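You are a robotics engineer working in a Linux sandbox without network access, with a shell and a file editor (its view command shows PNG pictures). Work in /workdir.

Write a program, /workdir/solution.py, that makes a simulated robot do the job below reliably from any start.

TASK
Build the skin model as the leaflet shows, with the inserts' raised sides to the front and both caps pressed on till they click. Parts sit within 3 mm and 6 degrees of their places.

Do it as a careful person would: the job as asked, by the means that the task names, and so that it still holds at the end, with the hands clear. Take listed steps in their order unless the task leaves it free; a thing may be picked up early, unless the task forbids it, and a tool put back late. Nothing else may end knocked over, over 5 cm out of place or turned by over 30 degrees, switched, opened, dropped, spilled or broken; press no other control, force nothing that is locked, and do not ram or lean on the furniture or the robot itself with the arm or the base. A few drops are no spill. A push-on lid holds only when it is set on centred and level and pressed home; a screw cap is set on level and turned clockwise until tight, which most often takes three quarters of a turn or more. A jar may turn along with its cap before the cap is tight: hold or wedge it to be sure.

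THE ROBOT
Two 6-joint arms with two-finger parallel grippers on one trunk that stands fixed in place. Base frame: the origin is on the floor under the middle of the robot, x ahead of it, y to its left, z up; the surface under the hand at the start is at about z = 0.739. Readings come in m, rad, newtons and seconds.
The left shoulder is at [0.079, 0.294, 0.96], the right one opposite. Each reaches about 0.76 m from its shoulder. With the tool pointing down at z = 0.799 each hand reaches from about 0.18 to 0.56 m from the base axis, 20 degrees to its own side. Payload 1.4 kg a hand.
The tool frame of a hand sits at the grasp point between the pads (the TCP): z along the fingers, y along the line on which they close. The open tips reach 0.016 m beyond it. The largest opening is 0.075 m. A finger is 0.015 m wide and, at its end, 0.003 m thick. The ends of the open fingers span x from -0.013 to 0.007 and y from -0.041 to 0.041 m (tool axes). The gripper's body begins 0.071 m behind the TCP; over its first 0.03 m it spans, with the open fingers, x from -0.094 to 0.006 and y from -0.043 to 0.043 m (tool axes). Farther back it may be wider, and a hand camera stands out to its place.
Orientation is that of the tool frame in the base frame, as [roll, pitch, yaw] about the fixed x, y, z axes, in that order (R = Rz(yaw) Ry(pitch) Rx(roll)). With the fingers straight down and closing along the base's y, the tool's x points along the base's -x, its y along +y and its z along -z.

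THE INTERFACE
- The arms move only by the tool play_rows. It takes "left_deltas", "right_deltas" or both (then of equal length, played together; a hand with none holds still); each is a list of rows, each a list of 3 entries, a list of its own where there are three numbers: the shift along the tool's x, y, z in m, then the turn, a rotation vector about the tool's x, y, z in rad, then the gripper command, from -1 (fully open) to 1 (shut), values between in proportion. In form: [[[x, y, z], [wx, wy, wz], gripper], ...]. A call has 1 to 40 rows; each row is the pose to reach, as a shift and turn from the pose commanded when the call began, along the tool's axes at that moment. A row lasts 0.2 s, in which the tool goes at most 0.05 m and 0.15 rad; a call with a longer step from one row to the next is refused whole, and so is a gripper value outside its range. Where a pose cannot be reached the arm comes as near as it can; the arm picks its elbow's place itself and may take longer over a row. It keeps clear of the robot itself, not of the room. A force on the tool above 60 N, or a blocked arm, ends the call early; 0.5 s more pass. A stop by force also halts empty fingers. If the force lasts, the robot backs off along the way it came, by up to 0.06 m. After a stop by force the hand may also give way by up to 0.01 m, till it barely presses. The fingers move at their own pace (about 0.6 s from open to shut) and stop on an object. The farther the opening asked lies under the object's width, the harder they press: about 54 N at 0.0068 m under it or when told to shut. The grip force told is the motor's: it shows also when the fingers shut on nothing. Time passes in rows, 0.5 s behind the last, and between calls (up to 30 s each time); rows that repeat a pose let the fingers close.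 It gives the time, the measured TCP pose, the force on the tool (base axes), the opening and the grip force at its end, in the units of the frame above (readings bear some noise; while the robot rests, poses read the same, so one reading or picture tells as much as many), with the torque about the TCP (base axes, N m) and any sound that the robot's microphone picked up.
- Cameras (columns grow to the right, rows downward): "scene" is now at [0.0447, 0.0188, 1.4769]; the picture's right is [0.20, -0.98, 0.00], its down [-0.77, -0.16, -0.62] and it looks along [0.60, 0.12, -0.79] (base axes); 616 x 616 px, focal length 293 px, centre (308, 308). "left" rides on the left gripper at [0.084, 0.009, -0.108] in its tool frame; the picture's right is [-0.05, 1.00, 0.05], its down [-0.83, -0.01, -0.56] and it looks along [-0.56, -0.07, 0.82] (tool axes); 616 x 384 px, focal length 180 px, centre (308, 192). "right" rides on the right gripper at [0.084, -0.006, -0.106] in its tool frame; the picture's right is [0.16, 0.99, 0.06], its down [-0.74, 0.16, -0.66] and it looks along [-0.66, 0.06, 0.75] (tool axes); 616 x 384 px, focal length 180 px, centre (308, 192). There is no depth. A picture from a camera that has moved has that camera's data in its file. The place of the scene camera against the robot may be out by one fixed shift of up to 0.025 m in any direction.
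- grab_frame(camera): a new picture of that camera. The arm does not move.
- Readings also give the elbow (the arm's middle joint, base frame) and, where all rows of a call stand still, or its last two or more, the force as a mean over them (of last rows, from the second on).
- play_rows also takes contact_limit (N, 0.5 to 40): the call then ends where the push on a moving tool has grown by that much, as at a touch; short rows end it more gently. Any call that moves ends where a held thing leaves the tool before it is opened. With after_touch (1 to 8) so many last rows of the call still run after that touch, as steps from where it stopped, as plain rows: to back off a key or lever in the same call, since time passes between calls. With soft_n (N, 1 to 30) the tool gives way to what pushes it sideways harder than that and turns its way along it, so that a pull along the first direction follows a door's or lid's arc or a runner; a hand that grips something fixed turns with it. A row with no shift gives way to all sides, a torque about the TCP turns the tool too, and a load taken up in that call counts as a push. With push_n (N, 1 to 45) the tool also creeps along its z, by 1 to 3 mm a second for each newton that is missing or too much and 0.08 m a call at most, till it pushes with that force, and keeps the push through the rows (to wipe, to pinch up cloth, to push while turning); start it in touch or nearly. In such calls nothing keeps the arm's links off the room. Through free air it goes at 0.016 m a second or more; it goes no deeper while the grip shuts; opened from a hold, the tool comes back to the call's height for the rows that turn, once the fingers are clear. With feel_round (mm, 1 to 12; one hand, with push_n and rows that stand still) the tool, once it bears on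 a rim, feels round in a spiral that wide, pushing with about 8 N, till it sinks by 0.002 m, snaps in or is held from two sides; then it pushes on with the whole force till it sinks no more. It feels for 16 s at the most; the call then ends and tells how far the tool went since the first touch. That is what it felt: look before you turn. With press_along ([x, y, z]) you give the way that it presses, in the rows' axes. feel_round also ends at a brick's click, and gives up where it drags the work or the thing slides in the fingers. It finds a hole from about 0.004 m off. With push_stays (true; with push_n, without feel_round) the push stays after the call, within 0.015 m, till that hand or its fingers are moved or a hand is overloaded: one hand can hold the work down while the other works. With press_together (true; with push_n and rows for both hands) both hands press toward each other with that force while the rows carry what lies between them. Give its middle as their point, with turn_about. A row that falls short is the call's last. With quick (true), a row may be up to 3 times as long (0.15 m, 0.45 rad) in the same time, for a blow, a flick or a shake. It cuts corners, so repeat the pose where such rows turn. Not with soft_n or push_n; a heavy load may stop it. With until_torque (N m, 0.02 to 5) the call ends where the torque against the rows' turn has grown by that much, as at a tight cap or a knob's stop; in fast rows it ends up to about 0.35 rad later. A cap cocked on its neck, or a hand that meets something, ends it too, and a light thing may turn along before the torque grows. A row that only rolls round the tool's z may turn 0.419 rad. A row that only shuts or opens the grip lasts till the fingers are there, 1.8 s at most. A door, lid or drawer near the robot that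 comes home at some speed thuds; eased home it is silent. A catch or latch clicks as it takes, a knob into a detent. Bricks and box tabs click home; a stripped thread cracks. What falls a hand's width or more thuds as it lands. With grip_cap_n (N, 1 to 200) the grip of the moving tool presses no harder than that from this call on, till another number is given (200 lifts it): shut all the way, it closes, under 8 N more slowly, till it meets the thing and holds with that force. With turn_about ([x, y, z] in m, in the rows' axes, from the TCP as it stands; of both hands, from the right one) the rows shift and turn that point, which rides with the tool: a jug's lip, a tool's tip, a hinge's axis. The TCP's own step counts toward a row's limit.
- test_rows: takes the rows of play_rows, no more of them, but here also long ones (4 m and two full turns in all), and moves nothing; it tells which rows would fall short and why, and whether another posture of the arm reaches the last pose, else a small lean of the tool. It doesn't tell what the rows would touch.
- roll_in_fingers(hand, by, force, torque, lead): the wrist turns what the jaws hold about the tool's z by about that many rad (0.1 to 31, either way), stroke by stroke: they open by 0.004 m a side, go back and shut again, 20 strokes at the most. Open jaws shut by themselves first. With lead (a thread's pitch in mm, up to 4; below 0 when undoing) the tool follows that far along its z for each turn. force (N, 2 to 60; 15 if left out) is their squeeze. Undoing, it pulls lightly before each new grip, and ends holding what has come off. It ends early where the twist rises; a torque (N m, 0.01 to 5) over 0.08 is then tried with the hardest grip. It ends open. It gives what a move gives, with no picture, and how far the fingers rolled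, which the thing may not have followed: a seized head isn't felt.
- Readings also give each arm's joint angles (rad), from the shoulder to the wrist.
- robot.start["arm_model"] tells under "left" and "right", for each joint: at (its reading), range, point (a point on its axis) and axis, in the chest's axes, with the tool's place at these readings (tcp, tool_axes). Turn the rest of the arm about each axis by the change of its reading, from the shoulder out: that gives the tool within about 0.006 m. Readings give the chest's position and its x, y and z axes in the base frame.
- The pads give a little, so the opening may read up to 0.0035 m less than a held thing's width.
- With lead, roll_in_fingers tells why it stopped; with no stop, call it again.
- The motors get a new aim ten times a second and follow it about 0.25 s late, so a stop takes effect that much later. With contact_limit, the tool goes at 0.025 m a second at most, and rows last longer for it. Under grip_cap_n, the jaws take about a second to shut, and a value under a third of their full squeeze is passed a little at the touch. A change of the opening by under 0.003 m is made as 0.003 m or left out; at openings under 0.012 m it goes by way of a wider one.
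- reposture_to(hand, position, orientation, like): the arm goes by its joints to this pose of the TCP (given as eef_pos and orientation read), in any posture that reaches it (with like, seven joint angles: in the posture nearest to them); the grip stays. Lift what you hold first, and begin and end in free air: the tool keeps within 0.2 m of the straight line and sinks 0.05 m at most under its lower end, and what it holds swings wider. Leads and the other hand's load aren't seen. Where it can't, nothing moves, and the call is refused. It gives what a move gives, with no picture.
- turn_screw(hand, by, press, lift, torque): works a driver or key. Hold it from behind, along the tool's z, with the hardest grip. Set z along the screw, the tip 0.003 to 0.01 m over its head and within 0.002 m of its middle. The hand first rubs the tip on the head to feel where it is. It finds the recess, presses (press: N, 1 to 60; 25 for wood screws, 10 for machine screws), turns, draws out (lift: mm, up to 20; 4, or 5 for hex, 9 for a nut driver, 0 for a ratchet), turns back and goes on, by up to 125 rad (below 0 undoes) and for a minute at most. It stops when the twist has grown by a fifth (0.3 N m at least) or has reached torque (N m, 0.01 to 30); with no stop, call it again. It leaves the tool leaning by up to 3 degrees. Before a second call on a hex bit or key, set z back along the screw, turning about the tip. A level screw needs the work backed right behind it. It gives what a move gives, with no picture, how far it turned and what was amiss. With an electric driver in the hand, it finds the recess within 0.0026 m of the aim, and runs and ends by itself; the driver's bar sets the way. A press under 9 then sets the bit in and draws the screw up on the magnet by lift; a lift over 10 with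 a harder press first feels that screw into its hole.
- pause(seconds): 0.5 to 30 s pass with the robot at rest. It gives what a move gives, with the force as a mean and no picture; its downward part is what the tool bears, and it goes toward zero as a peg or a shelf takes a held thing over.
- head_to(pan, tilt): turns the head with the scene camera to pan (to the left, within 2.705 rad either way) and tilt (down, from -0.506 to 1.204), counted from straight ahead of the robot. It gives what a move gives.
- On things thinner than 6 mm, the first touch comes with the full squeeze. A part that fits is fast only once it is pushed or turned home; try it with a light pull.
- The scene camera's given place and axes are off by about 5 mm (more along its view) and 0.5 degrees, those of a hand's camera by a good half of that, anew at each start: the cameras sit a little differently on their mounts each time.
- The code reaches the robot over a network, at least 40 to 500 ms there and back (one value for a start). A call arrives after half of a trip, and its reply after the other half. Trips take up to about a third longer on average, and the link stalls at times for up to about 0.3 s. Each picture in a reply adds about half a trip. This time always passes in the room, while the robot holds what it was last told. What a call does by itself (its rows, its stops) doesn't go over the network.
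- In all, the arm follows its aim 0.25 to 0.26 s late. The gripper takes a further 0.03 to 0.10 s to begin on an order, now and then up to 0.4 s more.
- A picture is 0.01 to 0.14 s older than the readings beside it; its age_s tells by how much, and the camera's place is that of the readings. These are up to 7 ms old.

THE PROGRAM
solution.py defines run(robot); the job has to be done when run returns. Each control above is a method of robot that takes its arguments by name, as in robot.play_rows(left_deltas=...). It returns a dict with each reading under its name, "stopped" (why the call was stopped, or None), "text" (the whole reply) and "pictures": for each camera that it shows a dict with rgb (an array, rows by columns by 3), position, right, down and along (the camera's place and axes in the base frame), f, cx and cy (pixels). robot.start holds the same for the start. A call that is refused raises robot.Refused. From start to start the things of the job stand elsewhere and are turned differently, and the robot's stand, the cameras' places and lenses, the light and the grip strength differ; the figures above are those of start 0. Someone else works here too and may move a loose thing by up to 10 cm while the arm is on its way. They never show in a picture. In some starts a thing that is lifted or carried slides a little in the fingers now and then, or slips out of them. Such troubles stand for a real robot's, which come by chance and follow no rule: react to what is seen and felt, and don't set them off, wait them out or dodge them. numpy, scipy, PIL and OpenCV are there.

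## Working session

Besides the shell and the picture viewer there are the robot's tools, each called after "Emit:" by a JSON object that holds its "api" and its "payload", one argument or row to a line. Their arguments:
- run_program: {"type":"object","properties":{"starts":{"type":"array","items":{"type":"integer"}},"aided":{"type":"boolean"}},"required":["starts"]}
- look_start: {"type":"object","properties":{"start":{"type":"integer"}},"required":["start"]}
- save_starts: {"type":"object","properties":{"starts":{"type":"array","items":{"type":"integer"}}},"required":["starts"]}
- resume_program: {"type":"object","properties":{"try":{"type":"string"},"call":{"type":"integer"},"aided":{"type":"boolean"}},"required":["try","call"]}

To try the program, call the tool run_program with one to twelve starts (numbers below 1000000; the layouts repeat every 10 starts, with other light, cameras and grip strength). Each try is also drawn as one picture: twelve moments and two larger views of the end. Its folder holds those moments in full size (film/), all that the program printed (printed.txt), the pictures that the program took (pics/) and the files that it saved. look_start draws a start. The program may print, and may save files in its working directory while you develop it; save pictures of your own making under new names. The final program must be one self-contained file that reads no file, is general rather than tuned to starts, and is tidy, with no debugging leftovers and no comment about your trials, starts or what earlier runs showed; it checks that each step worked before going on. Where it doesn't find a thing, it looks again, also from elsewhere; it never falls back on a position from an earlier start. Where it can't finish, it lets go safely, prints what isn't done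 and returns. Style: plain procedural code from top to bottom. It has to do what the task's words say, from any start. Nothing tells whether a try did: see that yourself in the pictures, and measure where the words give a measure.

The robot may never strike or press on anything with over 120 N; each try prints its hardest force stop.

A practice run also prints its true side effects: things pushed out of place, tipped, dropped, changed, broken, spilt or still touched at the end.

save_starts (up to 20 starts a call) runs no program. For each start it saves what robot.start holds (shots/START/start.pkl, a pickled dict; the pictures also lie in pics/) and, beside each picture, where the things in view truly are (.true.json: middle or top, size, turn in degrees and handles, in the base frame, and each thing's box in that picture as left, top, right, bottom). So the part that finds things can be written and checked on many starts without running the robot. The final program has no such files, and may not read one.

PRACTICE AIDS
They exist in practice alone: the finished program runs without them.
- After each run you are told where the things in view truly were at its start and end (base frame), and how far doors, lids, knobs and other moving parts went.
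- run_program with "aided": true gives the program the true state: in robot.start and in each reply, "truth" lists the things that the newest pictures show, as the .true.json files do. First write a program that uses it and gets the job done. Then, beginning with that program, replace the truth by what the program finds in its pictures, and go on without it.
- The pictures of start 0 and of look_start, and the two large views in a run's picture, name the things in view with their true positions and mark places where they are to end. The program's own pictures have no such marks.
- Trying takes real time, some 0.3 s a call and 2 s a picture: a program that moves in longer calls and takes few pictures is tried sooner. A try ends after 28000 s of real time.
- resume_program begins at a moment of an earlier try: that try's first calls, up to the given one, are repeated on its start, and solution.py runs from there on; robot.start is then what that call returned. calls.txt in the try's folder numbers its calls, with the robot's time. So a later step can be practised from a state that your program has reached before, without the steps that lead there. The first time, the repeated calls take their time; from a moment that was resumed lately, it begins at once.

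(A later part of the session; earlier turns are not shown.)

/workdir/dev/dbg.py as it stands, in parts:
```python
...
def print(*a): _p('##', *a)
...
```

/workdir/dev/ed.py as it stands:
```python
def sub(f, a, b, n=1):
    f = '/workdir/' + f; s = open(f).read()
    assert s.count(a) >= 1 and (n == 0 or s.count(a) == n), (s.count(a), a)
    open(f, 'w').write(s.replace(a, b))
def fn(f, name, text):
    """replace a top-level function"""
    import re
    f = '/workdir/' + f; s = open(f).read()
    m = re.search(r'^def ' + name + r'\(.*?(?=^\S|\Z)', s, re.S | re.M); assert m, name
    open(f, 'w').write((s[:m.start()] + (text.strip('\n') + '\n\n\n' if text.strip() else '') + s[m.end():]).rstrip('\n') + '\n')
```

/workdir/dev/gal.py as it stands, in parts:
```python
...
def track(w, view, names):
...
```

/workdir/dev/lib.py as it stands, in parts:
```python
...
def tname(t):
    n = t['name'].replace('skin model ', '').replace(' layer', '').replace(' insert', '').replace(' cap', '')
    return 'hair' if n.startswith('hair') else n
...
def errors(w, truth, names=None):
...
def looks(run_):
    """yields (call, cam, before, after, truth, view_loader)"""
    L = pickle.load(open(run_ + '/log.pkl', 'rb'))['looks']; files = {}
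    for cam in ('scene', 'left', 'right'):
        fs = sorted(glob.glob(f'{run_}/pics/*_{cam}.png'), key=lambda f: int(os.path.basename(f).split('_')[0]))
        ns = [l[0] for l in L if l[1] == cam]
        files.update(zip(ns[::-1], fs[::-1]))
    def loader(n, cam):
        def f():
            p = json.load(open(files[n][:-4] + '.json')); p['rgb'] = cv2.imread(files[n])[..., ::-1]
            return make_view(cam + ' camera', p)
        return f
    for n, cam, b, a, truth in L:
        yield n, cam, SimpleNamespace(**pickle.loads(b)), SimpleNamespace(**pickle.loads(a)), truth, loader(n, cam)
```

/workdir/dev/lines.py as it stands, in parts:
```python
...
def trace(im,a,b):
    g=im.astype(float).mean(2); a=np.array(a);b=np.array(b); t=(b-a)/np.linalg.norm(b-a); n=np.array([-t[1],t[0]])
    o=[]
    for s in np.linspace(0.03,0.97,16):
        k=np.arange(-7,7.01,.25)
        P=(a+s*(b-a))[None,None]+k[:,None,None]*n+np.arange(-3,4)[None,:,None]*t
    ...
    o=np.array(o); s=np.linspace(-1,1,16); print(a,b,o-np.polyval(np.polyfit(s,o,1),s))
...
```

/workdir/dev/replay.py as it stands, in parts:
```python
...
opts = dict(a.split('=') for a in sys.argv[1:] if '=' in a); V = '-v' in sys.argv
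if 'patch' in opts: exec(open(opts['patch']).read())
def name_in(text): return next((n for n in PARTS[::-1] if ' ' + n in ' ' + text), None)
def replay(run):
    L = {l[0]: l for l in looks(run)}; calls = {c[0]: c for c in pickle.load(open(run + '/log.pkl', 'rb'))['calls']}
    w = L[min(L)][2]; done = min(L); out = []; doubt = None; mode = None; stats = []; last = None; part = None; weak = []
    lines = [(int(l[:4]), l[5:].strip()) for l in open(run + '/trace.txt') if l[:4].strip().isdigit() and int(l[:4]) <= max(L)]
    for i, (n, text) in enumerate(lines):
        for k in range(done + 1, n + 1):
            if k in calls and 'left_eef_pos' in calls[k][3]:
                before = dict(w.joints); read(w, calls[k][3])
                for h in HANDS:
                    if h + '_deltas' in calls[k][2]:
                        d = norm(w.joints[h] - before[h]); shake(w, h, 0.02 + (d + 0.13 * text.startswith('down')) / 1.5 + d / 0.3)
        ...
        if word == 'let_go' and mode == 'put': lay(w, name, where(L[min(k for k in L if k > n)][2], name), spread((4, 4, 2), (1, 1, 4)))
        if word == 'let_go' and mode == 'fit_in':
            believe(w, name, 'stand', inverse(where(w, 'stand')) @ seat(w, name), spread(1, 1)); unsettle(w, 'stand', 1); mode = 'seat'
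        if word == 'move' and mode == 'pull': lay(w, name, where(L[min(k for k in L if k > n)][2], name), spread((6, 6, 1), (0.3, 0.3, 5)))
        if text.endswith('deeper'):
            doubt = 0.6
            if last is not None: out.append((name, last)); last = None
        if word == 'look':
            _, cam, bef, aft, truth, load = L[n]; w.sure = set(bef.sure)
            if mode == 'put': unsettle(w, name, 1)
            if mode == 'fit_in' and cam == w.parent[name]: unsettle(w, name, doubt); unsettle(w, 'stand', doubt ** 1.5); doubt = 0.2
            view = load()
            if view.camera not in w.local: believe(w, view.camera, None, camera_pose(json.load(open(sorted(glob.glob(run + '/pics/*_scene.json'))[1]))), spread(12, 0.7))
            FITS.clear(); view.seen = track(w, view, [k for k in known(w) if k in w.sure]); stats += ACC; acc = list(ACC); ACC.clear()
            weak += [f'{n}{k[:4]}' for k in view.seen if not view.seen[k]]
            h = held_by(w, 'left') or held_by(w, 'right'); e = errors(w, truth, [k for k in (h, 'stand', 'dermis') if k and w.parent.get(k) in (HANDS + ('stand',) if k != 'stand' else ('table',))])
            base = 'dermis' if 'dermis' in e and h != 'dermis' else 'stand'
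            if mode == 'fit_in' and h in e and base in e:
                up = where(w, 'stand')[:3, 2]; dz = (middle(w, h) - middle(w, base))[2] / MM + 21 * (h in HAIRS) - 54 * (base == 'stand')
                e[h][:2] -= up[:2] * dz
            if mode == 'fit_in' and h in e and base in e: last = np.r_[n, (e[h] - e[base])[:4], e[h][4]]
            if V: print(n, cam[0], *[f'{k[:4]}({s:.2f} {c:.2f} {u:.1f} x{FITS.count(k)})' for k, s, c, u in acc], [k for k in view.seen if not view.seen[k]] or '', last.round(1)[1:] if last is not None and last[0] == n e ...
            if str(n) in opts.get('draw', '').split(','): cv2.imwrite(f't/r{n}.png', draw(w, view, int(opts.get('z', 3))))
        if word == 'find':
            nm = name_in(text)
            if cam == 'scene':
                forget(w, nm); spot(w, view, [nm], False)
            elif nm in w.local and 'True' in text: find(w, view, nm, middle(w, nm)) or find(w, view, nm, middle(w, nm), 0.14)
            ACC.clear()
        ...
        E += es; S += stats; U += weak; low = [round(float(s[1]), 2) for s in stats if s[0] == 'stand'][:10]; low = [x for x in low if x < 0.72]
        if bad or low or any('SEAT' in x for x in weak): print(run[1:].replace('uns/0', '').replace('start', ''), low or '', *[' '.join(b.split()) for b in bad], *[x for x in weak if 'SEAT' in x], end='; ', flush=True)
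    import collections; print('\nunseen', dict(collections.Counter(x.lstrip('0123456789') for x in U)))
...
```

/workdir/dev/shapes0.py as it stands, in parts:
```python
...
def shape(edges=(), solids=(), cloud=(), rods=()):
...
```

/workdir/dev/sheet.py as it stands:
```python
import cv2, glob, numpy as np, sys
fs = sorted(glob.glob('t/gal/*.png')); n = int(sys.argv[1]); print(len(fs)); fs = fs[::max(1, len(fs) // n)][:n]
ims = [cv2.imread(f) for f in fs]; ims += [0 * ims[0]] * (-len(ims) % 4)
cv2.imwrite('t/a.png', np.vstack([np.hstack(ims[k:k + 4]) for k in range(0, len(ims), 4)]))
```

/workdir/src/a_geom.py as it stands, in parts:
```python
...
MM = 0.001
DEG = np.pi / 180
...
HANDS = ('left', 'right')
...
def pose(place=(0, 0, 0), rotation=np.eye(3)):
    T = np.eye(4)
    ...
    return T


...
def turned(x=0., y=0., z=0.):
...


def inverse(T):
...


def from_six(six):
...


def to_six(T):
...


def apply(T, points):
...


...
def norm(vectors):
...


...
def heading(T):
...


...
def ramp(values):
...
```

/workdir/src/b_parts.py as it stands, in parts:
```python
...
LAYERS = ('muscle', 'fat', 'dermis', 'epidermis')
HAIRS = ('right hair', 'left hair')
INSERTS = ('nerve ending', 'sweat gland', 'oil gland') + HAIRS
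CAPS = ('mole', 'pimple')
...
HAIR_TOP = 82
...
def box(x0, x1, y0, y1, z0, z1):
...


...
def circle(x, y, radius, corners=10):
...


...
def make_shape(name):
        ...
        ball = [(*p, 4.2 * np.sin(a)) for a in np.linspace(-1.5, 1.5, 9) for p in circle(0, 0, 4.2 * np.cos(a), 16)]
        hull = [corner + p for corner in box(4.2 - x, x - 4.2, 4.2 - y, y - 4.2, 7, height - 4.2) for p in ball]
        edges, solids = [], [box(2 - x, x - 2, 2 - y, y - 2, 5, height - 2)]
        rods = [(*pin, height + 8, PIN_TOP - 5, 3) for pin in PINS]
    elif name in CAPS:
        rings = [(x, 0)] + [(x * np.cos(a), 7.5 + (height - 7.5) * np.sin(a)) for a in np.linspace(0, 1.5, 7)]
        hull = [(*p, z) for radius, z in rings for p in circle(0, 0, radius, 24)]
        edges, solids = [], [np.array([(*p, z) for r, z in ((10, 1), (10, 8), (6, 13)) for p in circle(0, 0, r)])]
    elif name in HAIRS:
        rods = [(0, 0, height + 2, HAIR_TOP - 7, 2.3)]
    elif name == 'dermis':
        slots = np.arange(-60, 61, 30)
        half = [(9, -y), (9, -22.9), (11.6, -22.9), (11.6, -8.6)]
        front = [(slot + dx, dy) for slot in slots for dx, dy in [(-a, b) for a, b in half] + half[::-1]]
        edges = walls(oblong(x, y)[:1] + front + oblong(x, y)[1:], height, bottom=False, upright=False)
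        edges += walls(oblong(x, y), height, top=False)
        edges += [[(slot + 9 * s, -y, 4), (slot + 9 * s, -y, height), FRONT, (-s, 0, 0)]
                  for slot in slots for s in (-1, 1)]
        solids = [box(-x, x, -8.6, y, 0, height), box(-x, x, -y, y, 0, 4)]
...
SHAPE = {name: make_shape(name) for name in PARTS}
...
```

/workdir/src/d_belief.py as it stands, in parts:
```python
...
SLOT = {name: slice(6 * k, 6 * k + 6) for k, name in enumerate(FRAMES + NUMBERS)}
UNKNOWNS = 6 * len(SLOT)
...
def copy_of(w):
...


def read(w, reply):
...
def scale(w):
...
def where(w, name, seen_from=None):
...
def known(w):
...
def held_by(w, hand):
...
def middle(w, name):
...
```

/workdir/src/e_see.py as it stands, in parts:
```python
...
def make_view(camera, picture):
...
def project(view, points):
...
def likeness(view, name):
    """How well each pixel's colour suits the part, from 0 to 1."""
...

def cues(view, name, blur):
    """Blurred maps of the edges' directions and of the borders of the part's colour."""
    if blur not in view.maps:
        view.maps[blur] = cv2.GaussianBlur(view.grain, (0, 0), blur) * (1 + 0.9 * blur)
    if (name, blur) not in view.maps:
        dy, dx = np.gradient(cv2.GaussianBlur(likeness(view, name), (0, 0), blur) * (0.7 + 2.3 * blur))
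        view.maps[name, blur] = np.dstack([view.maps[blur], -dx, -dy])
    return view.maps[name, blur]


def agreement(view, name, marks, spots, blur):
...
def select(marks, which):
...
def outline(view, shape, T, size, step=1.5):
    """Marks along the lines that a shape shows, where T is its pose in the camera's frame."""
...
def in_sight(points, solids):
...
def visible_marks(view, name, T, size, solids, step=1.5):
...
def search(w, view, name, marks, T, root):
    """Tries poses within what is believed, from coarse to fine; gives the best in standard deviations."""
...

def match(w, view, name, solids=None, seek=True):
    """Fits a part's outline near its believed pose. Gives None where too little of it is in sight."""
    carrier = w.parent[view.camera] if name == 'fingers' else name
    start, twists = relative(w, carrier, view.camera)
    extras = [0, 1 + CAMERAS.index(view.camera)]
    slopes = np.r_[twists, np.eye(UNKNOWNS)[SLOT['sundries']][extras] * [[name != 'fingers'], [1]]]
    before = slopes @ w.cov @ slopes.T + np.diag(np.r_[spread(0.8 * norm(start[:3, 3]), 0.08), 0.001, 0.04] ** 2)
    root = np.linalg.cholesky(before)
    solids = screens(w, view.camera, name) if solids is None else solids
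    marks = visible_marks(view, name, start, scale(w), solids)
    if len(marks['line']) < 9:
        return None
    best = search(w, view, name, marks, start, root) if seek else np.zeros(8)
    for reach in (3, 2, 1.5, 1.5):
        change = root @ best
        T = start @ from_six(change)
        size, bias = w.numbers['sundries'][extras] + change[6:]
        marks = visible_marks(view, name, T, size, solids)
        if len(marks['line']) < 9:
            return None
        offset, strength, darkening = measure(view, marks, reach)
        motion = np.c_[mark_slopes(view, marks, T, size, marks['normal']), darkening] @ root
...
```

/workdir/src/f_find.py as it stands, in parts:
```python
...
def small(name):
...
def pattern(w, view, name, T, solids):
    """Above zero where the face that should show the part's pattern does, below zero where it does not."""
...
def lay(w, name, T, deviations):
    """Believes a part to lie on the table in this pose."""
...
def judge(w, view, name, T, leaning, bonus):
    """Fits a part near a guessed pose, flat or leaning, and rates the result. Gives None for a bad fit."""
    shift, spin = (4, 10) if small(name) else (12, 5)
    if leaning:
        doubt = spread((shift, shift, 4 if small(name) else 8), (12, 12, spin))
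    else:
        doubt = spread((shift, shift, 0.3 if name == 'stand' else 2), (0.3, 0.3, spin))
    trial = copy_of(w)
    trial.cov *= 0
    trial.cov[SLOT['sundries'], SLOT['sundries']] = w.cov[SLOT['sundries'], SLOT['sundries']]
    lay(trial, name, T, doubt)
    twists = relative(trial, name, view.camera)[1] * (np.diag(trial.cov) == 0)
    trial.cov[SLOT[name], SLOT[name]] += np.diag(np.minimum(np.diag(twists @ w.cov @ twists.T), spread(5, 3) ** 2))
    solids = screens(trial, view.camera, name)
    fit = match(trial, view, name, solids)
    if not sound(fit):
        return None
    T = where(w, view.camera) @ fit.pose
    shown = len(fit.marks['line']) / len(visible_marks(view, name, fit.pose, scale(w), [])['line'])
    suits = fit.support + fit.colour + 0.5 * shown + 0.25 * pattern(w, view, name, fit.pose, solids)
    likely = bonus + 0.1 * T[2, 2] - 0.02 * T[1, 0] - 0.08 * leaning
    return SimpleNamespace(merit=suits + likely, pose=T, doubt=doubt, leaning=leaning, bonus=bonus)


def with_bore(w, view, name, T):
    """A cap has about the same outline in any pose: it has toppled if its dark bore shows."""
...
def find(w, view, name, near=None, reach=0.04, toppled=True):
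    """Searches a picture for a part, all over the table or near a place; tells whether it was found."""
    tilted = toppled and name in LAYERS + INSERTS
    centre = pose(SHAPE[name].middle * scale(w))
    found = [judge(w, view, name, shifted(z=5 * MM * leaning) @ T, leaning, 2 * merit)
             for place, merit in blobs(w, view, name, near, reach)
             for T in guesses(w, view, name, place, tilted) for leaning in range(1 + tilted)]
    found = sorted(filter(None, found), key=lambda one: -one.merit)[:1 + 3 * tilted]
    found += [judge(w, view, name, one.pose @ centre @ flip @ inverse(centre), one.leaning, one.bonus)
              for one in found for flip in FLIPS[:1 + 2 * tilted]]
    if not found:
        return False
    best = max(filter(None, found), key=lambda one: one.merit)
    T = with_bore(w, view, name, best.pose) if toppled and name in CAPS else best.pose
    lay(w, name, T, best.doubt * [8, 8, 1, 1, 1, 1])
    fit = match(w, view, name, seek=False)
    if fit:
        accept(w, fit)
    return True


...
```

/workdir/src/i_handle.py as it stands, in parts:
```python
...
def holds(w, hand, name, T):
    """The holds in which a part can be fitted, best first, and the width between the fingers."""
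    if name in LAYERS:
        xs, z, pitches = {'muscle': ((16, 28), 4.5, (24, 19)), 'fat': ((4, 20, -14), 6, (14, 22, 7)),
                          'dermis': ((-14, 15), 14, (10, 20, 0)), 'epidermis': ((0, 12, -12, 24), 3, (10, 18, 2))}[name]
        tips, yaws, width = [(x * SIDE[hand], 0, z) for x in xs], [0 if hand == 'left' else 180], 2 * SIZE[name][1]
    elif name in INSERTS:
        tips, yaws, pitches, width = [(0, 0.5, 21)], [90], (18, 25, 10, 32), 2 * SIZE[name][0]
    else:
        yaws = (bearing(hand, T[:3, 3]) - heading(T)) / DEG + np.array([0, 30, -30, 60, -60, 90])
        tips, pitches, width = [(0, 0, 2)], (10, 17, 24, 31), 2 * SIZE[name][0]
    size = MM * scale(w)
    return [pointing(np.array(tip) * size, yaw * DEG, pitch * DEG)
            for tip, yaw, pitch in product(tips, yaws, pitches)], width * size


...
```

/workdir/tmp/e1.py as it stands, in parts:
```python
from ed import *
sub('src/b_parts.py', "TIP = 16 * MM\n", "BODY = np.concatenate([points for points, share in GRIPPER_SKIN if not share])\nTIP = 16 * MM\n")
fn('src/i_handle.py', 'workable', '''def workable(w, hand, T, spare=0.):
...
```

```bash
cd /workdir && cat > tmp/e3.py <<'E'
from ed import *
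sub('dev/replay.py', "if 'patch' in opts: exec(open(opts['patch']).read())", """import inspect as _ins
SRC = {}
def edit(f, a, b):
    s = SRC.get(f) or _ins.getsource(globals()[f]); assert a in s, (f, a); SRC[f] = s.replace(a, b); exec(SRC[f], globals())
for _f in opts.get('patch', '').split(','): _f and exec(open(_f).read())""")
sub('dev/replay.py', "w = L[min(L)][2]; done", "w = L[min(L)][2]; w.random = np.random.default_rng(int(opts.get('seed', 0))); done")
sub('dev/replay.py', "            weak += [f'{n}{k[:4]}' for k in view.seen if not view.seen[k]]\n", """            weak += [f'{n}{k[:4]}' for k in view.seen if not view.seen[k]]
            if view.seen.get('stand') and w.parent['stand'] == 'table':
                es = errors(w, truth, ['stand']).get('stand'); tr = [t['centre'] for t in truth if tname(t) == 'stand']
                if es is not None:
                    if prev is not None and tr == prev[1] and norm((es - prev[0])[:2]) > 4 and n > 8: weak.append(f'{n}JUMP')
                    prev = es, tr
""")
sub('dev/replay.py', "part = None; weak = []", "part = prev = None; weak = []")
E
./py tmp/e3.py
cat > tmp/pA.py <<'E'
edit('outline', "np.ones(len(out)), np.zeros(len(out))])", "np.ones(len(out)), np.zeros(len(out))][(np.minimum(starts, ends)[:, 2] > 0.01) | (len(shape.rods) == 0)])")
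E
cat > tmp/pB.py <<'E'
edit('make_view', "dy, dx = np.gradient(view.rgb, axis=(0, 1))", "dy, dx = np.gradient(150 * np.log(view.rgb + 20), axis=(0, 1))")
edit('make_view', "view.grain = grain / (cv2.dilate((dx * dx + dy * dy).sum(2), np.ones((3, 3)))[..., None] + 100)", """power = (dx * dx + dy * dy).sum(2)
    crisp = ramp(2 - 2.5 * cv2.erode(power, np.ones((3, 3))) / (power + 1))
    view.grain = grain * (crisp / (cv2.dilate(power, np.ones((3, 3))) + 100))[..., None]""")
E
cat > tmp/pC.py <<'E'
edit('cues', "likeness(view, name), (0, 0)", "likeness(view, name) if name != 'stand' else ramp(-0.5 * np.log((view.hsv[..., 2] + 0.03) / 0.7)), (0, 0)")
E
R="runs/016* runs/019* runs/021*"; for p in "" tmp/pA.py tmp/pB.py tmp/pC.py tmp/pB.py,tmp/pC.py tmp/pA.py,tmp/pB.py,tmp/pC.py; do echo "== $p"; ./py dev/replay.py upto=fat n=80 patch=$p $R | cut -c1-600; done
```

```text
== 
16_10 [0.64, 0.53, 0.71, 0.58]; 16_13 [0.61] muscl@53[ 1. 1.7 -0.9 -0. 0.2]; 16_14 [0.67, 0.63]; 16_15 [0.6]; 16_9 [0.67]; 19_20 [0.71, 0.57, 0.66, 0.68]; 19_22 [0.67, 0.68, 0.57]; 19_24 [0.55, 0.63, 0.65, 0.61, 0.71, 0.69]; 19_26 [0.69, 0.69]; 21_30 [0.6, 0.68]; 21_31 [0.57]; 21_35 [0.6, 0.7, 0.6, 0.56] muscl@51[ 4.9 13.5 -4.5 1.4 -0.7]; 21_37 [0.64, 0.58] muscl@46[ 2.8 8.5 -1. 0.5 -0.7]; 
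unseen {'stan': 8, 'JUMP': 17}
muscle 15 mean [ 0.88  2.81 -0.57  0.23  0.  ] sd [1.83 4.66 1.63 0.57 0.51]
stan 0.879/1.49 musc 0.919/1.76 fat 0.948/1.55 derm 0.819/1.76 epid 0.891/1.44 nerv 0.960/1.33 swea 1.000/3.16
== tmp/pA.py
16_10 [0.61]; 19_20 [0.52, 0.68]; 
unseen {'stan': 8, 'JUMP': 8}
muscle 15 mean [-0.14  0.54  0.18 -0.05 -0.03] sd [0.54 0.6  0.8  0.42 0.51]
stan 0.944/1.26 musc 0.920/1.58 fat 0.944/1.44 derm 0.818/1.69 epid 0.894/1.14 nerv 0.973/1.02 swea 0.983/0.72
== tmp/pB.py
16_10 [0.64, 0.68, 0.58]; 16_11 [0.53]; 16_13 [0.6] muscl@53[ 1.1 1.7 -0.8 -0. 0.2]; 16_14 [0.67]; 16_17 [0.71]; 19_20 [0.71, 0.56, 0.64]; 19_22 [0.68]; 19_24 [0.65, 0.6, 0.7, 0.66]; 19_26 [0.63, 0.69]; 21_30 [0.68]; 21_32 [0.69, 0.58]; 21_35 [0.6, 0.69]; 21_37 [0.53, 0.69, 0.64] muscl@46[ 3.3 7.1 -0.7 1. -0.8]; 
unseen {'stan': 7, 'JUMP': 10}
muscle 15 mean [ 0.15  0.91 -0.16  0.08 -0.03] sd [0.98 1.73 0.76 0.48 0.49]
stan 0.896/1.42 musc 0.919/1.63 fat 0.946/1.59 derm 0.818/1.75 epid 0.894/1.37 nerv 0.965/1.37 swea 0.983/0.93
== tmp/pC.py
16_10 [0.64, 0.68, 0.51, 0.58]; 16_13 [0.67]; 16_14 [0.68]; 16_15 [0.64]; 19_20 [0.71, 0.69, 0.67]; 19_22 [0.68, 0.66]; 19_24 [0.62, 0.66]; 19_26 [0.69, 0.69]; 21_30 [0.68]; 21_32 [0.71]; 21_35 [0.68]; 21_36 [0.71]; 
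unseen {'JUMP': 9, 'stan': 6}
muscle 15 mean [-0.16  0.49  0.06 -0.   -0.05] sd [0.56 0.54 0.74 0.4  0.48]
stan 0.905/1.33 musc 0.919/1.61 fat 0.946/1.59 derm 0.818/1.77 epid 0.892/1.29 nerv 0.968/1.40 swea 0.983/3.40
== tmp/pB.py,tmp/pC.py
16_10 [0.65, 0.71, 0.68, 0.58]; 16_11 [0.53]; 16_13 [0.6] muscl@53[ 1. 1.7 -0.8 -0. 0.2]; 16_14 [0.68]; 19_20 [0.58]; 19_22 [0.6, 0.71]; 19_24 [0.65, 0.7, 0.53]; 19_26 [0.69]; 21_30 [0.68]; 21_36 [0.67]; 
unseen {'stan': 8, 'JUMP': 7}
muscle 15 mean [-0.11  0.52  0.05  0.   -0.08] sd [0.51 0.57 0.74 0.4  0.5 ]
stan 0.912/1.27 musc 0.918/1.57 fat 0.947/1.57 derm 0.819/1.73 epid 0.900/1.15 nerv 0.965/1.01 swea 0.983/1.28
== tmp/pA.py,tmp/pB.py,tmp/pC.py
21_30 [0.7]; 
unseen {'stan': 7, 'JUMP': 6}
muscle 15 mean [-0.12  0.58  0.14 -0.04 -0.01] sd [0.52 0.56 0.74 0.42 0.51]
stan 0.947/1.20 musc 0.921/1.56 fat 0.947/1.44 derm 0.818/1.71 epid 0.892/1.07 nerv 0.967/1.00 swea 0.983/0.69
```

```bash
cd /workdir && sed -i "s/if 'SEAT' in x/if x[-4:].isupper()/g; s/any('SEAT' in x for/any(x[-4:].isupper() for/" dev/replay.py; R="runs/015* runs/016* runs/019* runs/020* runs/021*"; for p in tmp/pA.py tmp/pA.py,tmp/pB.py tmp/pA.py,tmp/pC.py tmp/pA.py,tmp/pB.py,tmp/pC.py; do echo "== $p"; ./py dev/replay.py upto=fat n=80 seed=1 patch=$p $R | cut -c1-600; done
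```

```text
== tmp/pA.py
15_6  muscl@46[ 0.3 2. 0.3 -0. 0.6] 41JUMP; 15_8  10JUMP; 16_10  10JUMP; 16_14  11JUMP; 16_17  10JUMP; 19_20 [0.63] 10JUMP; 19_22  10JUMP; 20_21 [0.7]; 20_23  11JUMP 41JUMP; 20_25  muscl@54[ 0.5 2.1 -1.4 -0.1 0.3]; 21_31  75JUMP; 21_32  10JUMP 34JUMP 42JUMP; 21_35  10JUMP; 21_36  10JUMP; 21_37  10JUMP; 
unseen {'stan': 11, 'derm': 1, 'JUMP': 16}
muscle 26 mean [-0.04  0.7   0.21  0.04  0.01] sd [0.49 0.66 0.81 0.41 0.58]
stan 0.948/1.25 musc 0.924/1.64 fat 0.945/1.50 derm 0.814/1.68 epid 0.899/1.19 nerv 0.975/1.02 swea 0.983/0.64
== tmp/pA.py,tmp/pB.py
15_6  41JUMP; 16_10  10JUMP; 16_14  11JUMP; 16_17  10JUMP; 19_20 [0.6] 10JUMP; 19_26  10JUMP; 20_23  11JUMP; 20_25  muscl@54[ 0.5 2. -1.4 -0.2 0.3]; 21_30  54JUMP; 21_31  75JUMP; 21_32  10JUMP 34JUMP 42JUMP; 21_35  10JUMP; 21_36  10JUMP; 21_37  10JUMP; 
unseen {'stan': 11, 'derm': 1, 'JUMP': 15}
muscle 26 mean [-0.07  0.65  0.24  0.04  0.  ] sd [0.49 0.6  0.79 0.4  0.55]
stan 0.947/1.27 musc 0.922/1.66 fat 0.945/1.51 derm 0.815/1.67 epid 0.902/1.19 nerv 0.973/1.07 swea 0.983/0.70
== tmp/pA.py,tmp/pC.py
15_6  41JUMP; 15_8  10JUMP; 16_10  muscl@54[ 189.4 -263.9 -0.3 -179.3 0. ] 61SEAT; 16_14  11JUMP; 16_17  10JUMP; 19_20  10JUMP; 19_26  10JUMP; 20_23  11JUMP; 20_25  muscl@54[ 0.5 2. -1.4 -0.2 0.3]; 21_30 [0.59]; 21_32  10JUMP 34JUMP 42JUMP 70JUMP; 21_35  10JUMP; 21_36  10JUMP; 21_37  10JUMP; 
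unseen {'stan': 10, 'derm': 1, 'JUMP': 14, 'SEAT': 1}
muscle 26 mean [ 7.23 -9.54  0.22 -6.87  0.06] sd [36.44 50.88  0.8  34.48  0.57]
stan 0.948/1.25 musc 0.923/1.61 fat 0.945/1.50 derm 0.814/1.66 epid 0.899/1.18 nerv 0.970/1.01 swea 0.983/0.80
== tmp/pA.py,tmp/pB.py,tmp/pC.py
15_6  41JUMP; 15_8  10JUMP; 16_10  muscl@54[ 189.3 -257.8 0.8 -179.1 -0.1] 61SEAT; 16_11 [0.54]; 16_14  11JUMP; 16_17  10JUMP; 19_26  10JUMP; 20_23  11JUMP 41JUMP; 20_25  muscl@54[ 0.5 1.9 -1.4 -0.2 0.3]; 21_32  10JUMP; 21_35  10JUMP; 21_36  10JUMP; 21_37  10JUMP; 
unseen {'stan': 10, 'derm': 1, 'JUMP': 11, 'SEAT': 1}
muscle 26 mean [ 7.24 -9.29  0.25 -6.87  0.04] sd [36.42 49.7   0.77 34.45  0.58]
stan 0.950/1.22 musc 0.923/1.63 fat 0.945/1.51 derm 0.815/1.68 epid 0.901/1.18 nerv 0.967/1.02 swea 0.983/0.72
```

```bash
cd /workdir && cat > tmp/e4.py <<'E'
from ed import *
fn('src/e_see.py', 'visible_marks', '''def visible_marks(view, name, T, size, solids, step=1.5):
    """The marks that nothing hides. The stand's lower rim is left out, since it merges with its shadow."""
    if name == 'fingers':
        return outline(view, SHAPE[name], T, 1, step)
    marks = outline(view, SHAPE[name], T, size, step)
    own = [(solid * [1, 1, 1, size] + [0, 0, 0, 0.05 * MM]) @ inverse(T) for solid in SHAPE[name].solids]
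    shadowed = (name == 'stand') & (marks['point'][:, 2] < 10 * MM)
    return select(marks, in_sight(marks['seen'], solids + own) & ~shadowed)
''')
E
./py tmp/e4.py; for s in 1 2 3; do ./py dev/replay.py -v upto=fat n=45 seed=$s patch=tmp/pC.py runs/016_start10 | sed -n '5,8p' | cut -c1-200; done; grep -E "find stand|##" runs/016_start10/trace.txt
```

```text
13 l stan(0.94 0.99 1.3 x1) fat(0.95 0.76 1.4 x2) derm(0.82 0.81 1.3 x1)  [-4.  4. -3.]
21 l stan(0.89 0.98 2.5 x3) musc(0.93 0.93 1.8 x1) fat(0.93 0.65 2.8 x1)  [-5.  3. -3.]
29 r ['stand'] [  2. -60.  -3.]
33 l musc(0.98 0.96 0.8 x1)  [-10.  -6.   5.]
13 l stan(0.95 0.99 1.3 x1) fat(0.93 0.76 1.4 x2) derm(0.83 0.81 1.3 x1)  [-4.  4. -3.]
21 l stan(0.82 0.98 2.5 x3) musc(0.91 0.93 1.8 x1) fat(0.93 0.66 2.9 x1)  [-5.  3. -4.]
29 r ['stand'] [  2. -60.  -3.]
33 l musc(0.98 0.96 0.8 x1)  [-11.  -6.   5.]
13 l stan(0.95 0.99 1.3 x1) fat(0.93 0.76 1.3 x2) derm(0.83 0.81 1.3 x1)  [-4.  4. -3.]
21 l stan(0.88 0.98 4.4 x3) musc(0.93 0.93 1.8 x1) fat(0.92 0.66 2.9 x1)  [-5.  3. -3.]
29 r ['stand'] [  2. -60.  -3.]
33 l musc(0.96 0.96 0.8 x1)  [-11.  -6.   6.]
   4   find stand True [525. 124. 748.] -83 0 ([0.517, 0.113, 0.803], -83.0, 0)
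  29   find stand True [306.  79. 755.] -91 1 ([0.318, 0.08, 0.803], -89.0, 0)
  33   find stand False ([0.318, 0.08, 0.803], -89.0, 0)
  33   find stand False ([0.318, 0.08, 0.803], -89.0, 0)
  35    find stand True [314.  83. 747.] -89 0 ([0.318, 0.08, 0.803], -89.0, 0)
 338 ## The skin model is built.
```

```bash
cd /workdir && cat dev/tfind2.py; ./py dev/ov.py runs/016_start10 t/a.png 1 29 33 37
```

```text
# find on ordinary close looks of the logged runs: reports wrong orientation or leaning verdicts
exec(open('/workdir/dev/lib.py').read())
import re
total = bad = 0; bore = []
_wb = with_bore
def with_bore(w, v, name, T):
    global pattern
    p = pattern; vals = []
    pattern = lambda *a: (vals.append(p(*a)), vals[-1])[1]
    r = _wb(w, v, name, T); pattern = p; bore.append(round(float(np.arctanh(max(vals)) + .75) / 10, 3)); return r
for r in sys.argv[1:]:
    lines = open(r + '/trace.txt').read().split('\n'); want = {}; name = None
    for l in lines:
        m = re.match(r'\s*(\d+)\s+locate (.*)', l)
        if m: name = m[2].strip()
        m = re.match(r'\s*(\d+)\s+look [lr]', l)
        if m and name:
            if name not in want.values(): want[int(m[1])] = name
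            name = None
    for n, cam, b, w, truth, load in looks(r):
        if n not in want or (os.environ.get('ONLY') and want[n] not in os.environ['ONLY']): continue
        name = want[n]; v = load(); ok = find(w, v, name, middle(w, name)) or find(w, v, name, middle(w, name), .14); total += 1
        e = errors(w, truth, [name]).get(name) if ok else np.full(5, 99.)
        if e is not None and (abs(e[3]) > 6 or abs(e[4]) > 2): bad += 1; print(r, n, name, e.round())
print(bad, 'of', total, sorted(bore)[-6:])
```

View /workdir/t/a.png

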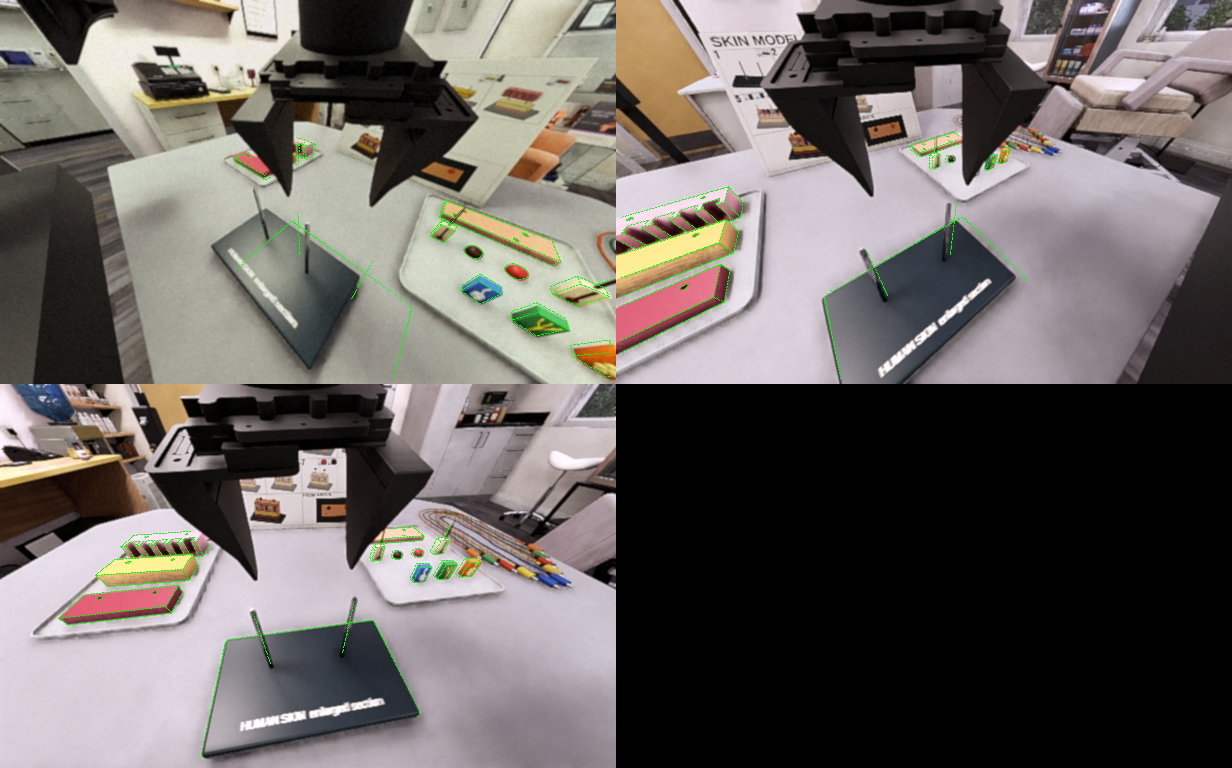

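```bash
cd /workdir && cat > tmp/e4.py <<'E'
from ed import *
sub('src/e_see.py', '''def match(w, view, name, solids=None, seek=True):
    """Fits a part's outline near its believed pose. Gives None where too little of it is in sight."""''', '''def match(w, view, name, solids=None, found=None):
    """Fits a part's outline near its believed pose, or near one found before.

    Gives None where too little of it is in sight.
    """''')
sub('src/e_see.py', '''    best = search(w, view, name, marks, start, root) if seek else np.zeros(8)
''', '''    if found is None:
        best = search(w, view, name, marks, start, root)
    else:
        best = np.r_[np.linalg.solve(root[:6, :6], to_six(inverse(start) @ found)), 0, 0]
''')
fn('src/e_see.py', 'cues', '''def cues(view, name, blur):
    """Blurred maps of the edges' directions and of the borders of the part's colour, or of the stand's darkness."""
    if blur not in view.maps:
        view.maps[blur] = cv2.GaussianBlur(view.grain, (0, 0), blur) * (1 + 0.9 * blur)
    if (name, blur) not in view.maps:
        inside = ramp(np.log(0.7 / (view.hsv[..., 2] + 0.03)) / 2) if name == 'stand' else likeness(view, name)
        dy, dx = np.gradient(cv2.GaussianBlur(inside, (0, 0), blur) * (0.7 + 2.3 * blur))
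        view.maps[name, blur] = np.dstack([view.maps[blur], -dx, -dy])
    return view.maps[name, blur]
''')
sub('src/f_find.py', '''    T = where(w, view.camera) @ fit.pose
    shown =''', '''    centre = pose(apply(T, SHAPE[name].middle * scale(w)))
    moved = to_six(inverse(centre) @ where(w, view.camera) @ fit.pose @ inverse(T) @ centre)
    T = centre @ from_six(moved * [1, 1, leaning, leaning, leaning, 1]) @ inverse(centre) @ T
    shown =''')
sub('src/f_find.py', "pose=T, doubt=doubt, leaning=leaning, bonus=bonus)", "pose=T, seen=fit.pose, doubt=doubt, leaning=leaning, bonus=bonus)")
fn('src/f_find.py', 'with_bore', '''def cap_roll(w, view, name, T):
    """How a cap is rolled over. Its outline is about the same in any pose: it has toppled if its dark bore shows."""
    centre = pose(SHAPE[name].middle * scale(w))
    rolls = [centre @ turned(z=yaw * DEG) @ turned(x=roll * DEG) @ inverse(centre)
             for yaw in range(0, 360, 12) for roll in range(100, 180, 8)]
    marked = [pattern(w, view, name, T @ roll, []) for roll in rolls]
    return rolls[np.argmax(marked)] if max(marked) > 0.8 else np.eye(4)
''')
sub('src/f_find.py', '''    T = with_bore(w, view, name, best.pose) if toppled and name in CAPS else best.pose
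    lay(w, name, T, best.doubt * [8, 8, 1, 1, 1, 1])
    fit = match(w, view, name, seek=False)
''', '''    roll = cap_roll(w, view, name, best.seen) if toppled and name in CAPS else np.eye(4)
    lay(w, name, best.pose @ roll, best.doubt * [8, 8, 1, 1, 1, 1])
    fit = match(w, view, name, found=best.seen @ roll)
''')
sub('src/b_parts.py', '''    elif name in HAIRS:
        rods = [(0, 0, height + 2, HAIR_TOP - 7, 2.3)]
''', '''    elif name in INSERTS:
        solids.append(box(-5, 5, -y - 4.5, -y, 6, 32))
        rods = [(0, 0, height + 2, HAIR_TOP - 7, 2.3)] * (name in HAIRS)
''')
E
./py tmp/e4.py; sed -i 's/with_bore/cap_roll/g' dev/tfind2.py; grep -n "seek=\|with_bore" src/*.py dev/t*.py; time ./py dev/replay.py runs/015* runs/016* runs/021* | sed 's/ 1[01]JUMP//g'
```

```text
dev/tfind.py:4:_wb = with_bore
dev/tfind.py:5:def with_bore(w, v, name, T):
15_3  nerve@156[ 2.7 0.6 1. -0.1 -0.6] left @248[ 3.2 0.5 -1.4 -82.8 15.4]; 15_6  nerve@123[ 2.2 0.1 0.5 0.6 -0.1]; 15_8  right@216[1.9 0.2 0.1 5.4 0.1]; 16_10  left @234[ 174.2 22. -32.7 -102.5 93.4]; 16_11  59JUMP; 16_13  left @255[-2.9 0.3 1.2 -0. -0.4] mole@318[-0.4 0.1 0.3 -2.1 -4.3] pimpl@366[ 1.6 0.6 0.2 -2.3 -1.7]; 16_14  178SEAT; 16_17  fat@81[-1.1 -2. 1.7 -0.5 -0.9]; 16_9  right@212[ 3.3 -0.5 -0.9 113.8 6.3] left @240[-2.1 -0.2 1.2 0.1 -0.1]; 21_31  right@410[ 1.4 0.1 -0.2 4.3 -0.4] 75JUMP 86JUMP; 21_32 ; 21_35 ; 21_36  nerve@138[ 1.9 -2. 0.5 -0.3 0.6]; 21_37  right@320[-1.5 1.1 -0.4 79.6 4.1] left @344[-15.8 -5.5 -3.8 -85.5 33.1]; 21_38  fat@82[-1.1 -2. 1.8 -1.1 -0.6] pimpl@507[ 1.4 1.6 0.1 -0.6 -4.1]; 
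unseen {'stan': 8, 'derm': 10, 'righ': 5, 'musc': 231, 'mole': 1, 'nerv': 9, 'swea': 10, 'oil ': 3, 'epid': 8, 'JUMP': 8, 'fat': 20, 'SEAT': 1, 'left': 4, 'pimp': 2}
muscle 78 mean [-0.26  0.04  0.34 -0.12  0.06] sd [0.53 0.7  0.65 0.44 0.61]
nerve ending 94 mean [ 1.71  0.07  0.03 -0.55  1.62] sd [17.99  2.39  3.46 21.65 10.26]
mole 33 mean [ 0.15  0.15  0.2  -0.99 -0.98] sd [0.81 0.5  0.46 0.69 2.66]
stan 0.963/1.21 musc 0.921/0.99 fat 0.878/1.13 derm 0.806/1.38 epid 0.886/1.21 mole 0.946/1.08 pimp 0.958/1.08 nerv 0.878/0.91 swea 0.873/0.66 oil  0.883/0.78 righ 0.871/1.09 left 0.876/1.14
real	4m30.252s
user	8m22.253s
sys	0m4.113s
```

```bash
cd /workdir && sed -i 's/with_bore/cap_roll/g' dev/tfind.py; cat > dev/tfind3.py <<'E'
# find on ordinary close looks with several seeds; caches cases.  usage: tfind3.py 'hair' seeds [draw]
exec(open('/workdir/dev/lib.py').read())
import re, multiprocessing as mp
def cases():
    out = []
    for r in sorted(glob.glob('runs/01[56]*') + glob.glob('runs/02[1-9]*')):
        if not os.path.exists(r + '/log.pkl'): continue
        want = {}; name = None
        for l in open(r + '/trace.txt'):
            m = re.match(r'\s*(\d+)\s+locate (.*)', l)
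            if m: name = m[2].strip()
            m = re.match(r'\s*(\d+)\s+look [lr]', l)
            if m and name:
                if name not in want.values(): want[int(m[1])] = name
                name = None
        for n, cam, b, w, truth, load in looks(r):
            if n in want and truth:
                f = load.__closure__[[*load.__code__.co_freevars].index('files')].cell_contents[n]; out.append((r[5:], n, want[n], cam, f, b, truth))
    return out
if not os.path.exists('tmp/cases.pkl'): pickle.dump(cases(), open('tmp/cases.pkl', 'wb'))
C = [c for c in pickle.load(open('tmp/cases.pkl', 'rb')) if re.search(sys.argv[1], f'{c[0]}:{c[1]} {c[2]}')]
J = []; _j = judge
def judge(*a): r = _j(*a); J.append(r); return r
def job(c):
    r, n, name, cam, f, w0, truth = c
    p = json.load(open(f[:-4] + '.json')); p['rgb'] = cv2.imread(f)[..., ::-1]; v = make_view(cam + ' camera', p)
    track(w0, v, [k for k in known(w0) if k in w0.sure and k != name]); out = []
    for seed in range(int(sys.argv[2])):
        w = pickle.loads(pickle.dumps(w0)); w.random = np.random.default_rng(seed); J.clear()
        ok = find(w, v, name, middle(w, name)) or find(w, v, name, middle(w, name), .14)
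        e = errors(w, truth, [name]).get(name) if ok else np.full(5, 99.)
        if e is None: continue
        out.append(e)
        if abs(e[3]) > 6 or abs(e[4]) > 3:
            m = visible_marks(v, name, where(w, name, v.camera), scale(w), []); c0 = project(v, apply(where(w0, name, v.camera), SHAPE[name].middle)); z = 5 if small(name) else 1.4; lo = c0 - 200 / z
            im = cv2.warpAffine(np.uint8(np.clip(v.rgb, 0, 255)), np.array([[z, 0, -lo[0] * z], [0, z, -lo[1] * z]]), (400, 400), flags=cv2.INTER_CUBIC)
            for u in ((m['spot'] - lo) * z).round().astype(int): cv2.circle(im, tuple(u.tolist()), 1, (0, 200, 0), -1)
            im = np.ascontiguousarray(im[::-1, ::-1, ::-1]); cv2.putText(im, f'{r} {n}', (4, 14), 0, 0.45, (0, 0, 255)); cv2.imwrite(f't/gal/{r}_{n}.png', im)
    return r, n, name, out
os.system('rm -rf t/gal; mkdir t/gal'); A = []
for r, n, name, out in mp.Pool(2).imap(job, C):
    A += out; bad = [e for e in out if abs(e[3]) > 6 or abs(e[4]) > 3]
    if bad: print(f'{r}:{n}', name[:5], len(bad), bad[0][3:].round(), end='; ')
A = np.array(A); g = (abs(A[:, 3]) <= 6) & (abs(A[:, 4]) <= 3); print('\n', (~g).sum(), 'of', len(A), 'yaw sd', A[g, 3].std().round(2))
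E
time ./py dev/tfind3.py hair 3; ./py dev/sheet.py 12
```

```text
016_start13:233 left  2 [6. 1.]; 
 2 of 108 yaw sd 1.45
1
real	0m33.820s
user	1m5.314s
sys	0m0.549s
```

View /workdir/t/a.png

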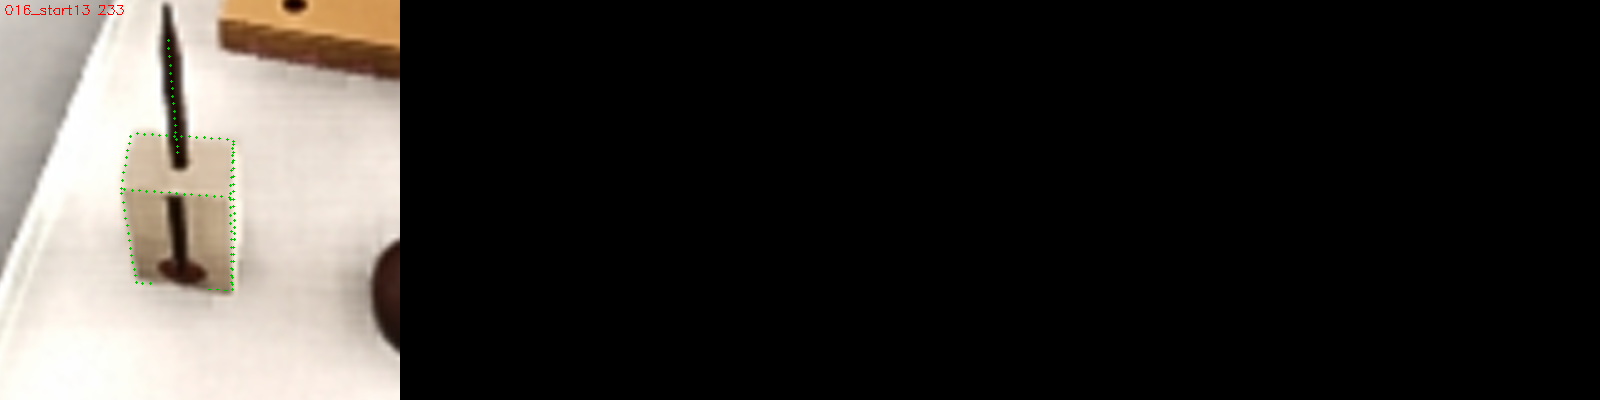

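```bash
cd /workdir && cat > tmp/e3.py <<'E'
from ed import *
sub('dev/replay.py', "w.sure = set(bef.sure)\n", """w.sure = set(bef.sure)
            if n < 9 and all(h in w.local and h in bef.local for h in HAIRS) and norm(middle(w, HAIRS[0]) - middle(bef, HAIRS[0])) > 0.05:
                a, b = HAIRS; w.local[a], w.local[b] = w.local[b], w.local[a]; k = np.arange(UNKNOWNS); k[SLOT[a]], k[SLOT[b]] = k[SLOT[b]].copy(), k[SLOT[a]].copy(); w.cov = w.cov[k][:, k]
""")
sub('dev/replay.py', "> 4 and n > 8:", "> 5 and n > 12:")
E
./py tmp/e3.py; cat > tmp/al.py <<'E'
exec(open('/workdir/dev/lib.py').read())
out=[]
for r in sorted(glob.glob('runs/01[56]*') + glob.glob('runs/021*')):
    if not os.path.exists(r+'/log.pkl'): continue
    calls={c[0]:c for c in pickle.load(open(r+'/log.pkl','rb'))['calls']}
    prev=None
    for n,cam,b,w,t,load in looks(r):
        h=held_by(w,cam) if cam in HANDS else None
        if h and h not in CAPS+('stand',) and prev and not held_by(prev[1],cam):
            g=[k for k in range(prev[0],n) if k in calls and cam+'_deltas' in calls[k][2] and calls[k][2][cam+'_deltas'][0][2]==1]
            if g:
                ww=copy_of(w); ww.joints=dict(w.joints); read(ww,calls[g[0]-1][3]); y0=where(ww,cam)[:3,1]; y1=where(w,cam)[:3,1]
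                e0=errors(prev[1],prev[2],[h]).get(h); e1=errors(w,t,[h]).get(h)
                if e0 is not None and e1 is not None:
                    t0=heading(where(prev[1],h))/DEG-e0[3]; t1=heading(where(w,h))/DEG-e1[3]
                    f=lambda a:(a+45)%90-45
                    out.append((h,f(t0-np.arctan2(y0[1],y0[0])/DEG),f(t1-np.arctan2(y1[1],y1[0])/DEG),e0[3],e1[3]))
        prev=n,w,t
for G in (LAYERS,INSERTS):
    a=np.array([o[1:] for o in out if o[0] in G]); print(len(a),'sd',a.std(0),'mean',a.mean(0)); print(a[np.argsort(-abs(a[:,0]))[:14]].T.round(1))
E
./py tmp/al.py;  ./py dev/replay.py -v upto='left hair' n=412 runs/021_start31 | tail -8 | cut -c1-220; ./py dev/ov.py runs/021_start31 t/a.png 6 402:'right hair',45 406:'right hair',45 405:'right hair',45
```

```text
62 sd [3.78 2.74 0.77 1.68] mean [-0.08 -0.61  0.26  0.43]
[[-14.1  12.8  12.6 -12.1  -9.9   5.    4.9  -4.6   3.9   2.5   2.1  -1.7  -1.5  -1.5]
 [-13.7   3.1  -0.1 -12.2  -9.1   0.8   3.1  -3.9   1.    2.    1.5  -1.9  -1.8  -1.2]
 [  2.   -0.4  -0.4  -0.    1.9  -0.7  -0.8   0.8   0.    1.5  -1.7   1.9   1.7   1.5]
 [  1.7  -0.8  12.1   0.4   1.3  -0.7  -0.4   0.   -0.8   1.7  -1.4   2.1   2.    1.2]]
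69 sd [1.43 1.08 1.4  1.09] mean [-1.35 -0.72  1.32  0.84]
[[-6.7 -4.4 -3.7 -3.7 -3.6 -3.3 -3.2 -2.9 -2.6 -2.6 -2.5 -2.5 -2.3 -2.3]
 [-4.3 -0.6 -2.1 -2.2 -3.1 -2.2 -2.6 -2.2 -1.4 -0.7 -1.3 -2.1 -0.9 -1.4]
 [ 6.7  4.6  3.5  4.1  3.5  3.2  3.4  2.9  2.3  2.4  2.7  2.4  2.4  1.9]
 [ 4.2  0.8  2.   2.4  3.   1.9  2.6  2.1  1.3  0.6  1.5  1.5  0.6  1.7]]
406 l derm(0.70 0.88 1.7 x3) fat(0.82 0.85 1.6 x1) musc(0.85 0.44 1.3 x2) stan(1.00 0.95 1.0 x1) righ(0.63 0.99 0.6 x2)  [ 0.6  0.5  0.6 -0.1  1.2]
409 r derm(0.89 0.99 1.2 x1) fat(0.91 0.85 2.0 x1) musc(0.96 0.72 1.6 x1) stan(1.00 0.97 1.9 x1) righ(0.98 0.89 1.4 x1)  [ 1.2  0.  -0.1 -0.3 -0.3]
410 l derm(0.71 0.88 1.8 x3) fat(0.87 0.85 1.2 x1) musc(0.86 0.48 1.1 x2) stan(0.97 0.92 0.9 x1) righ(0.70 0.99 0.6 x1)  [ 1.1 -0.  -0.1 -0.4 -0.4]

unseen {'stan': 2, 'nerv': 1, 'swea': 1, 'oil ': 1}
muscle 3 mean [-0.89 -0.51  0.57 -0.69 -0.1 ] sd [0.4  0.77 0.49 0.25 0.79]
nerve ending 6 mean [ 0.54 -0.37  0.2   0.35 -0.11] sd [0.9  0.6  0.4  0.55 0.45]
stan 0.977/1.38 musc 0.929/0.81 fat 0.883/1.12 derm 0.790/1.28 epid 0.948/0.82 nerv 0.889/0.79 swea 0.839/0.54 oil  0.881/0.53 righ 0.852/1.13
```

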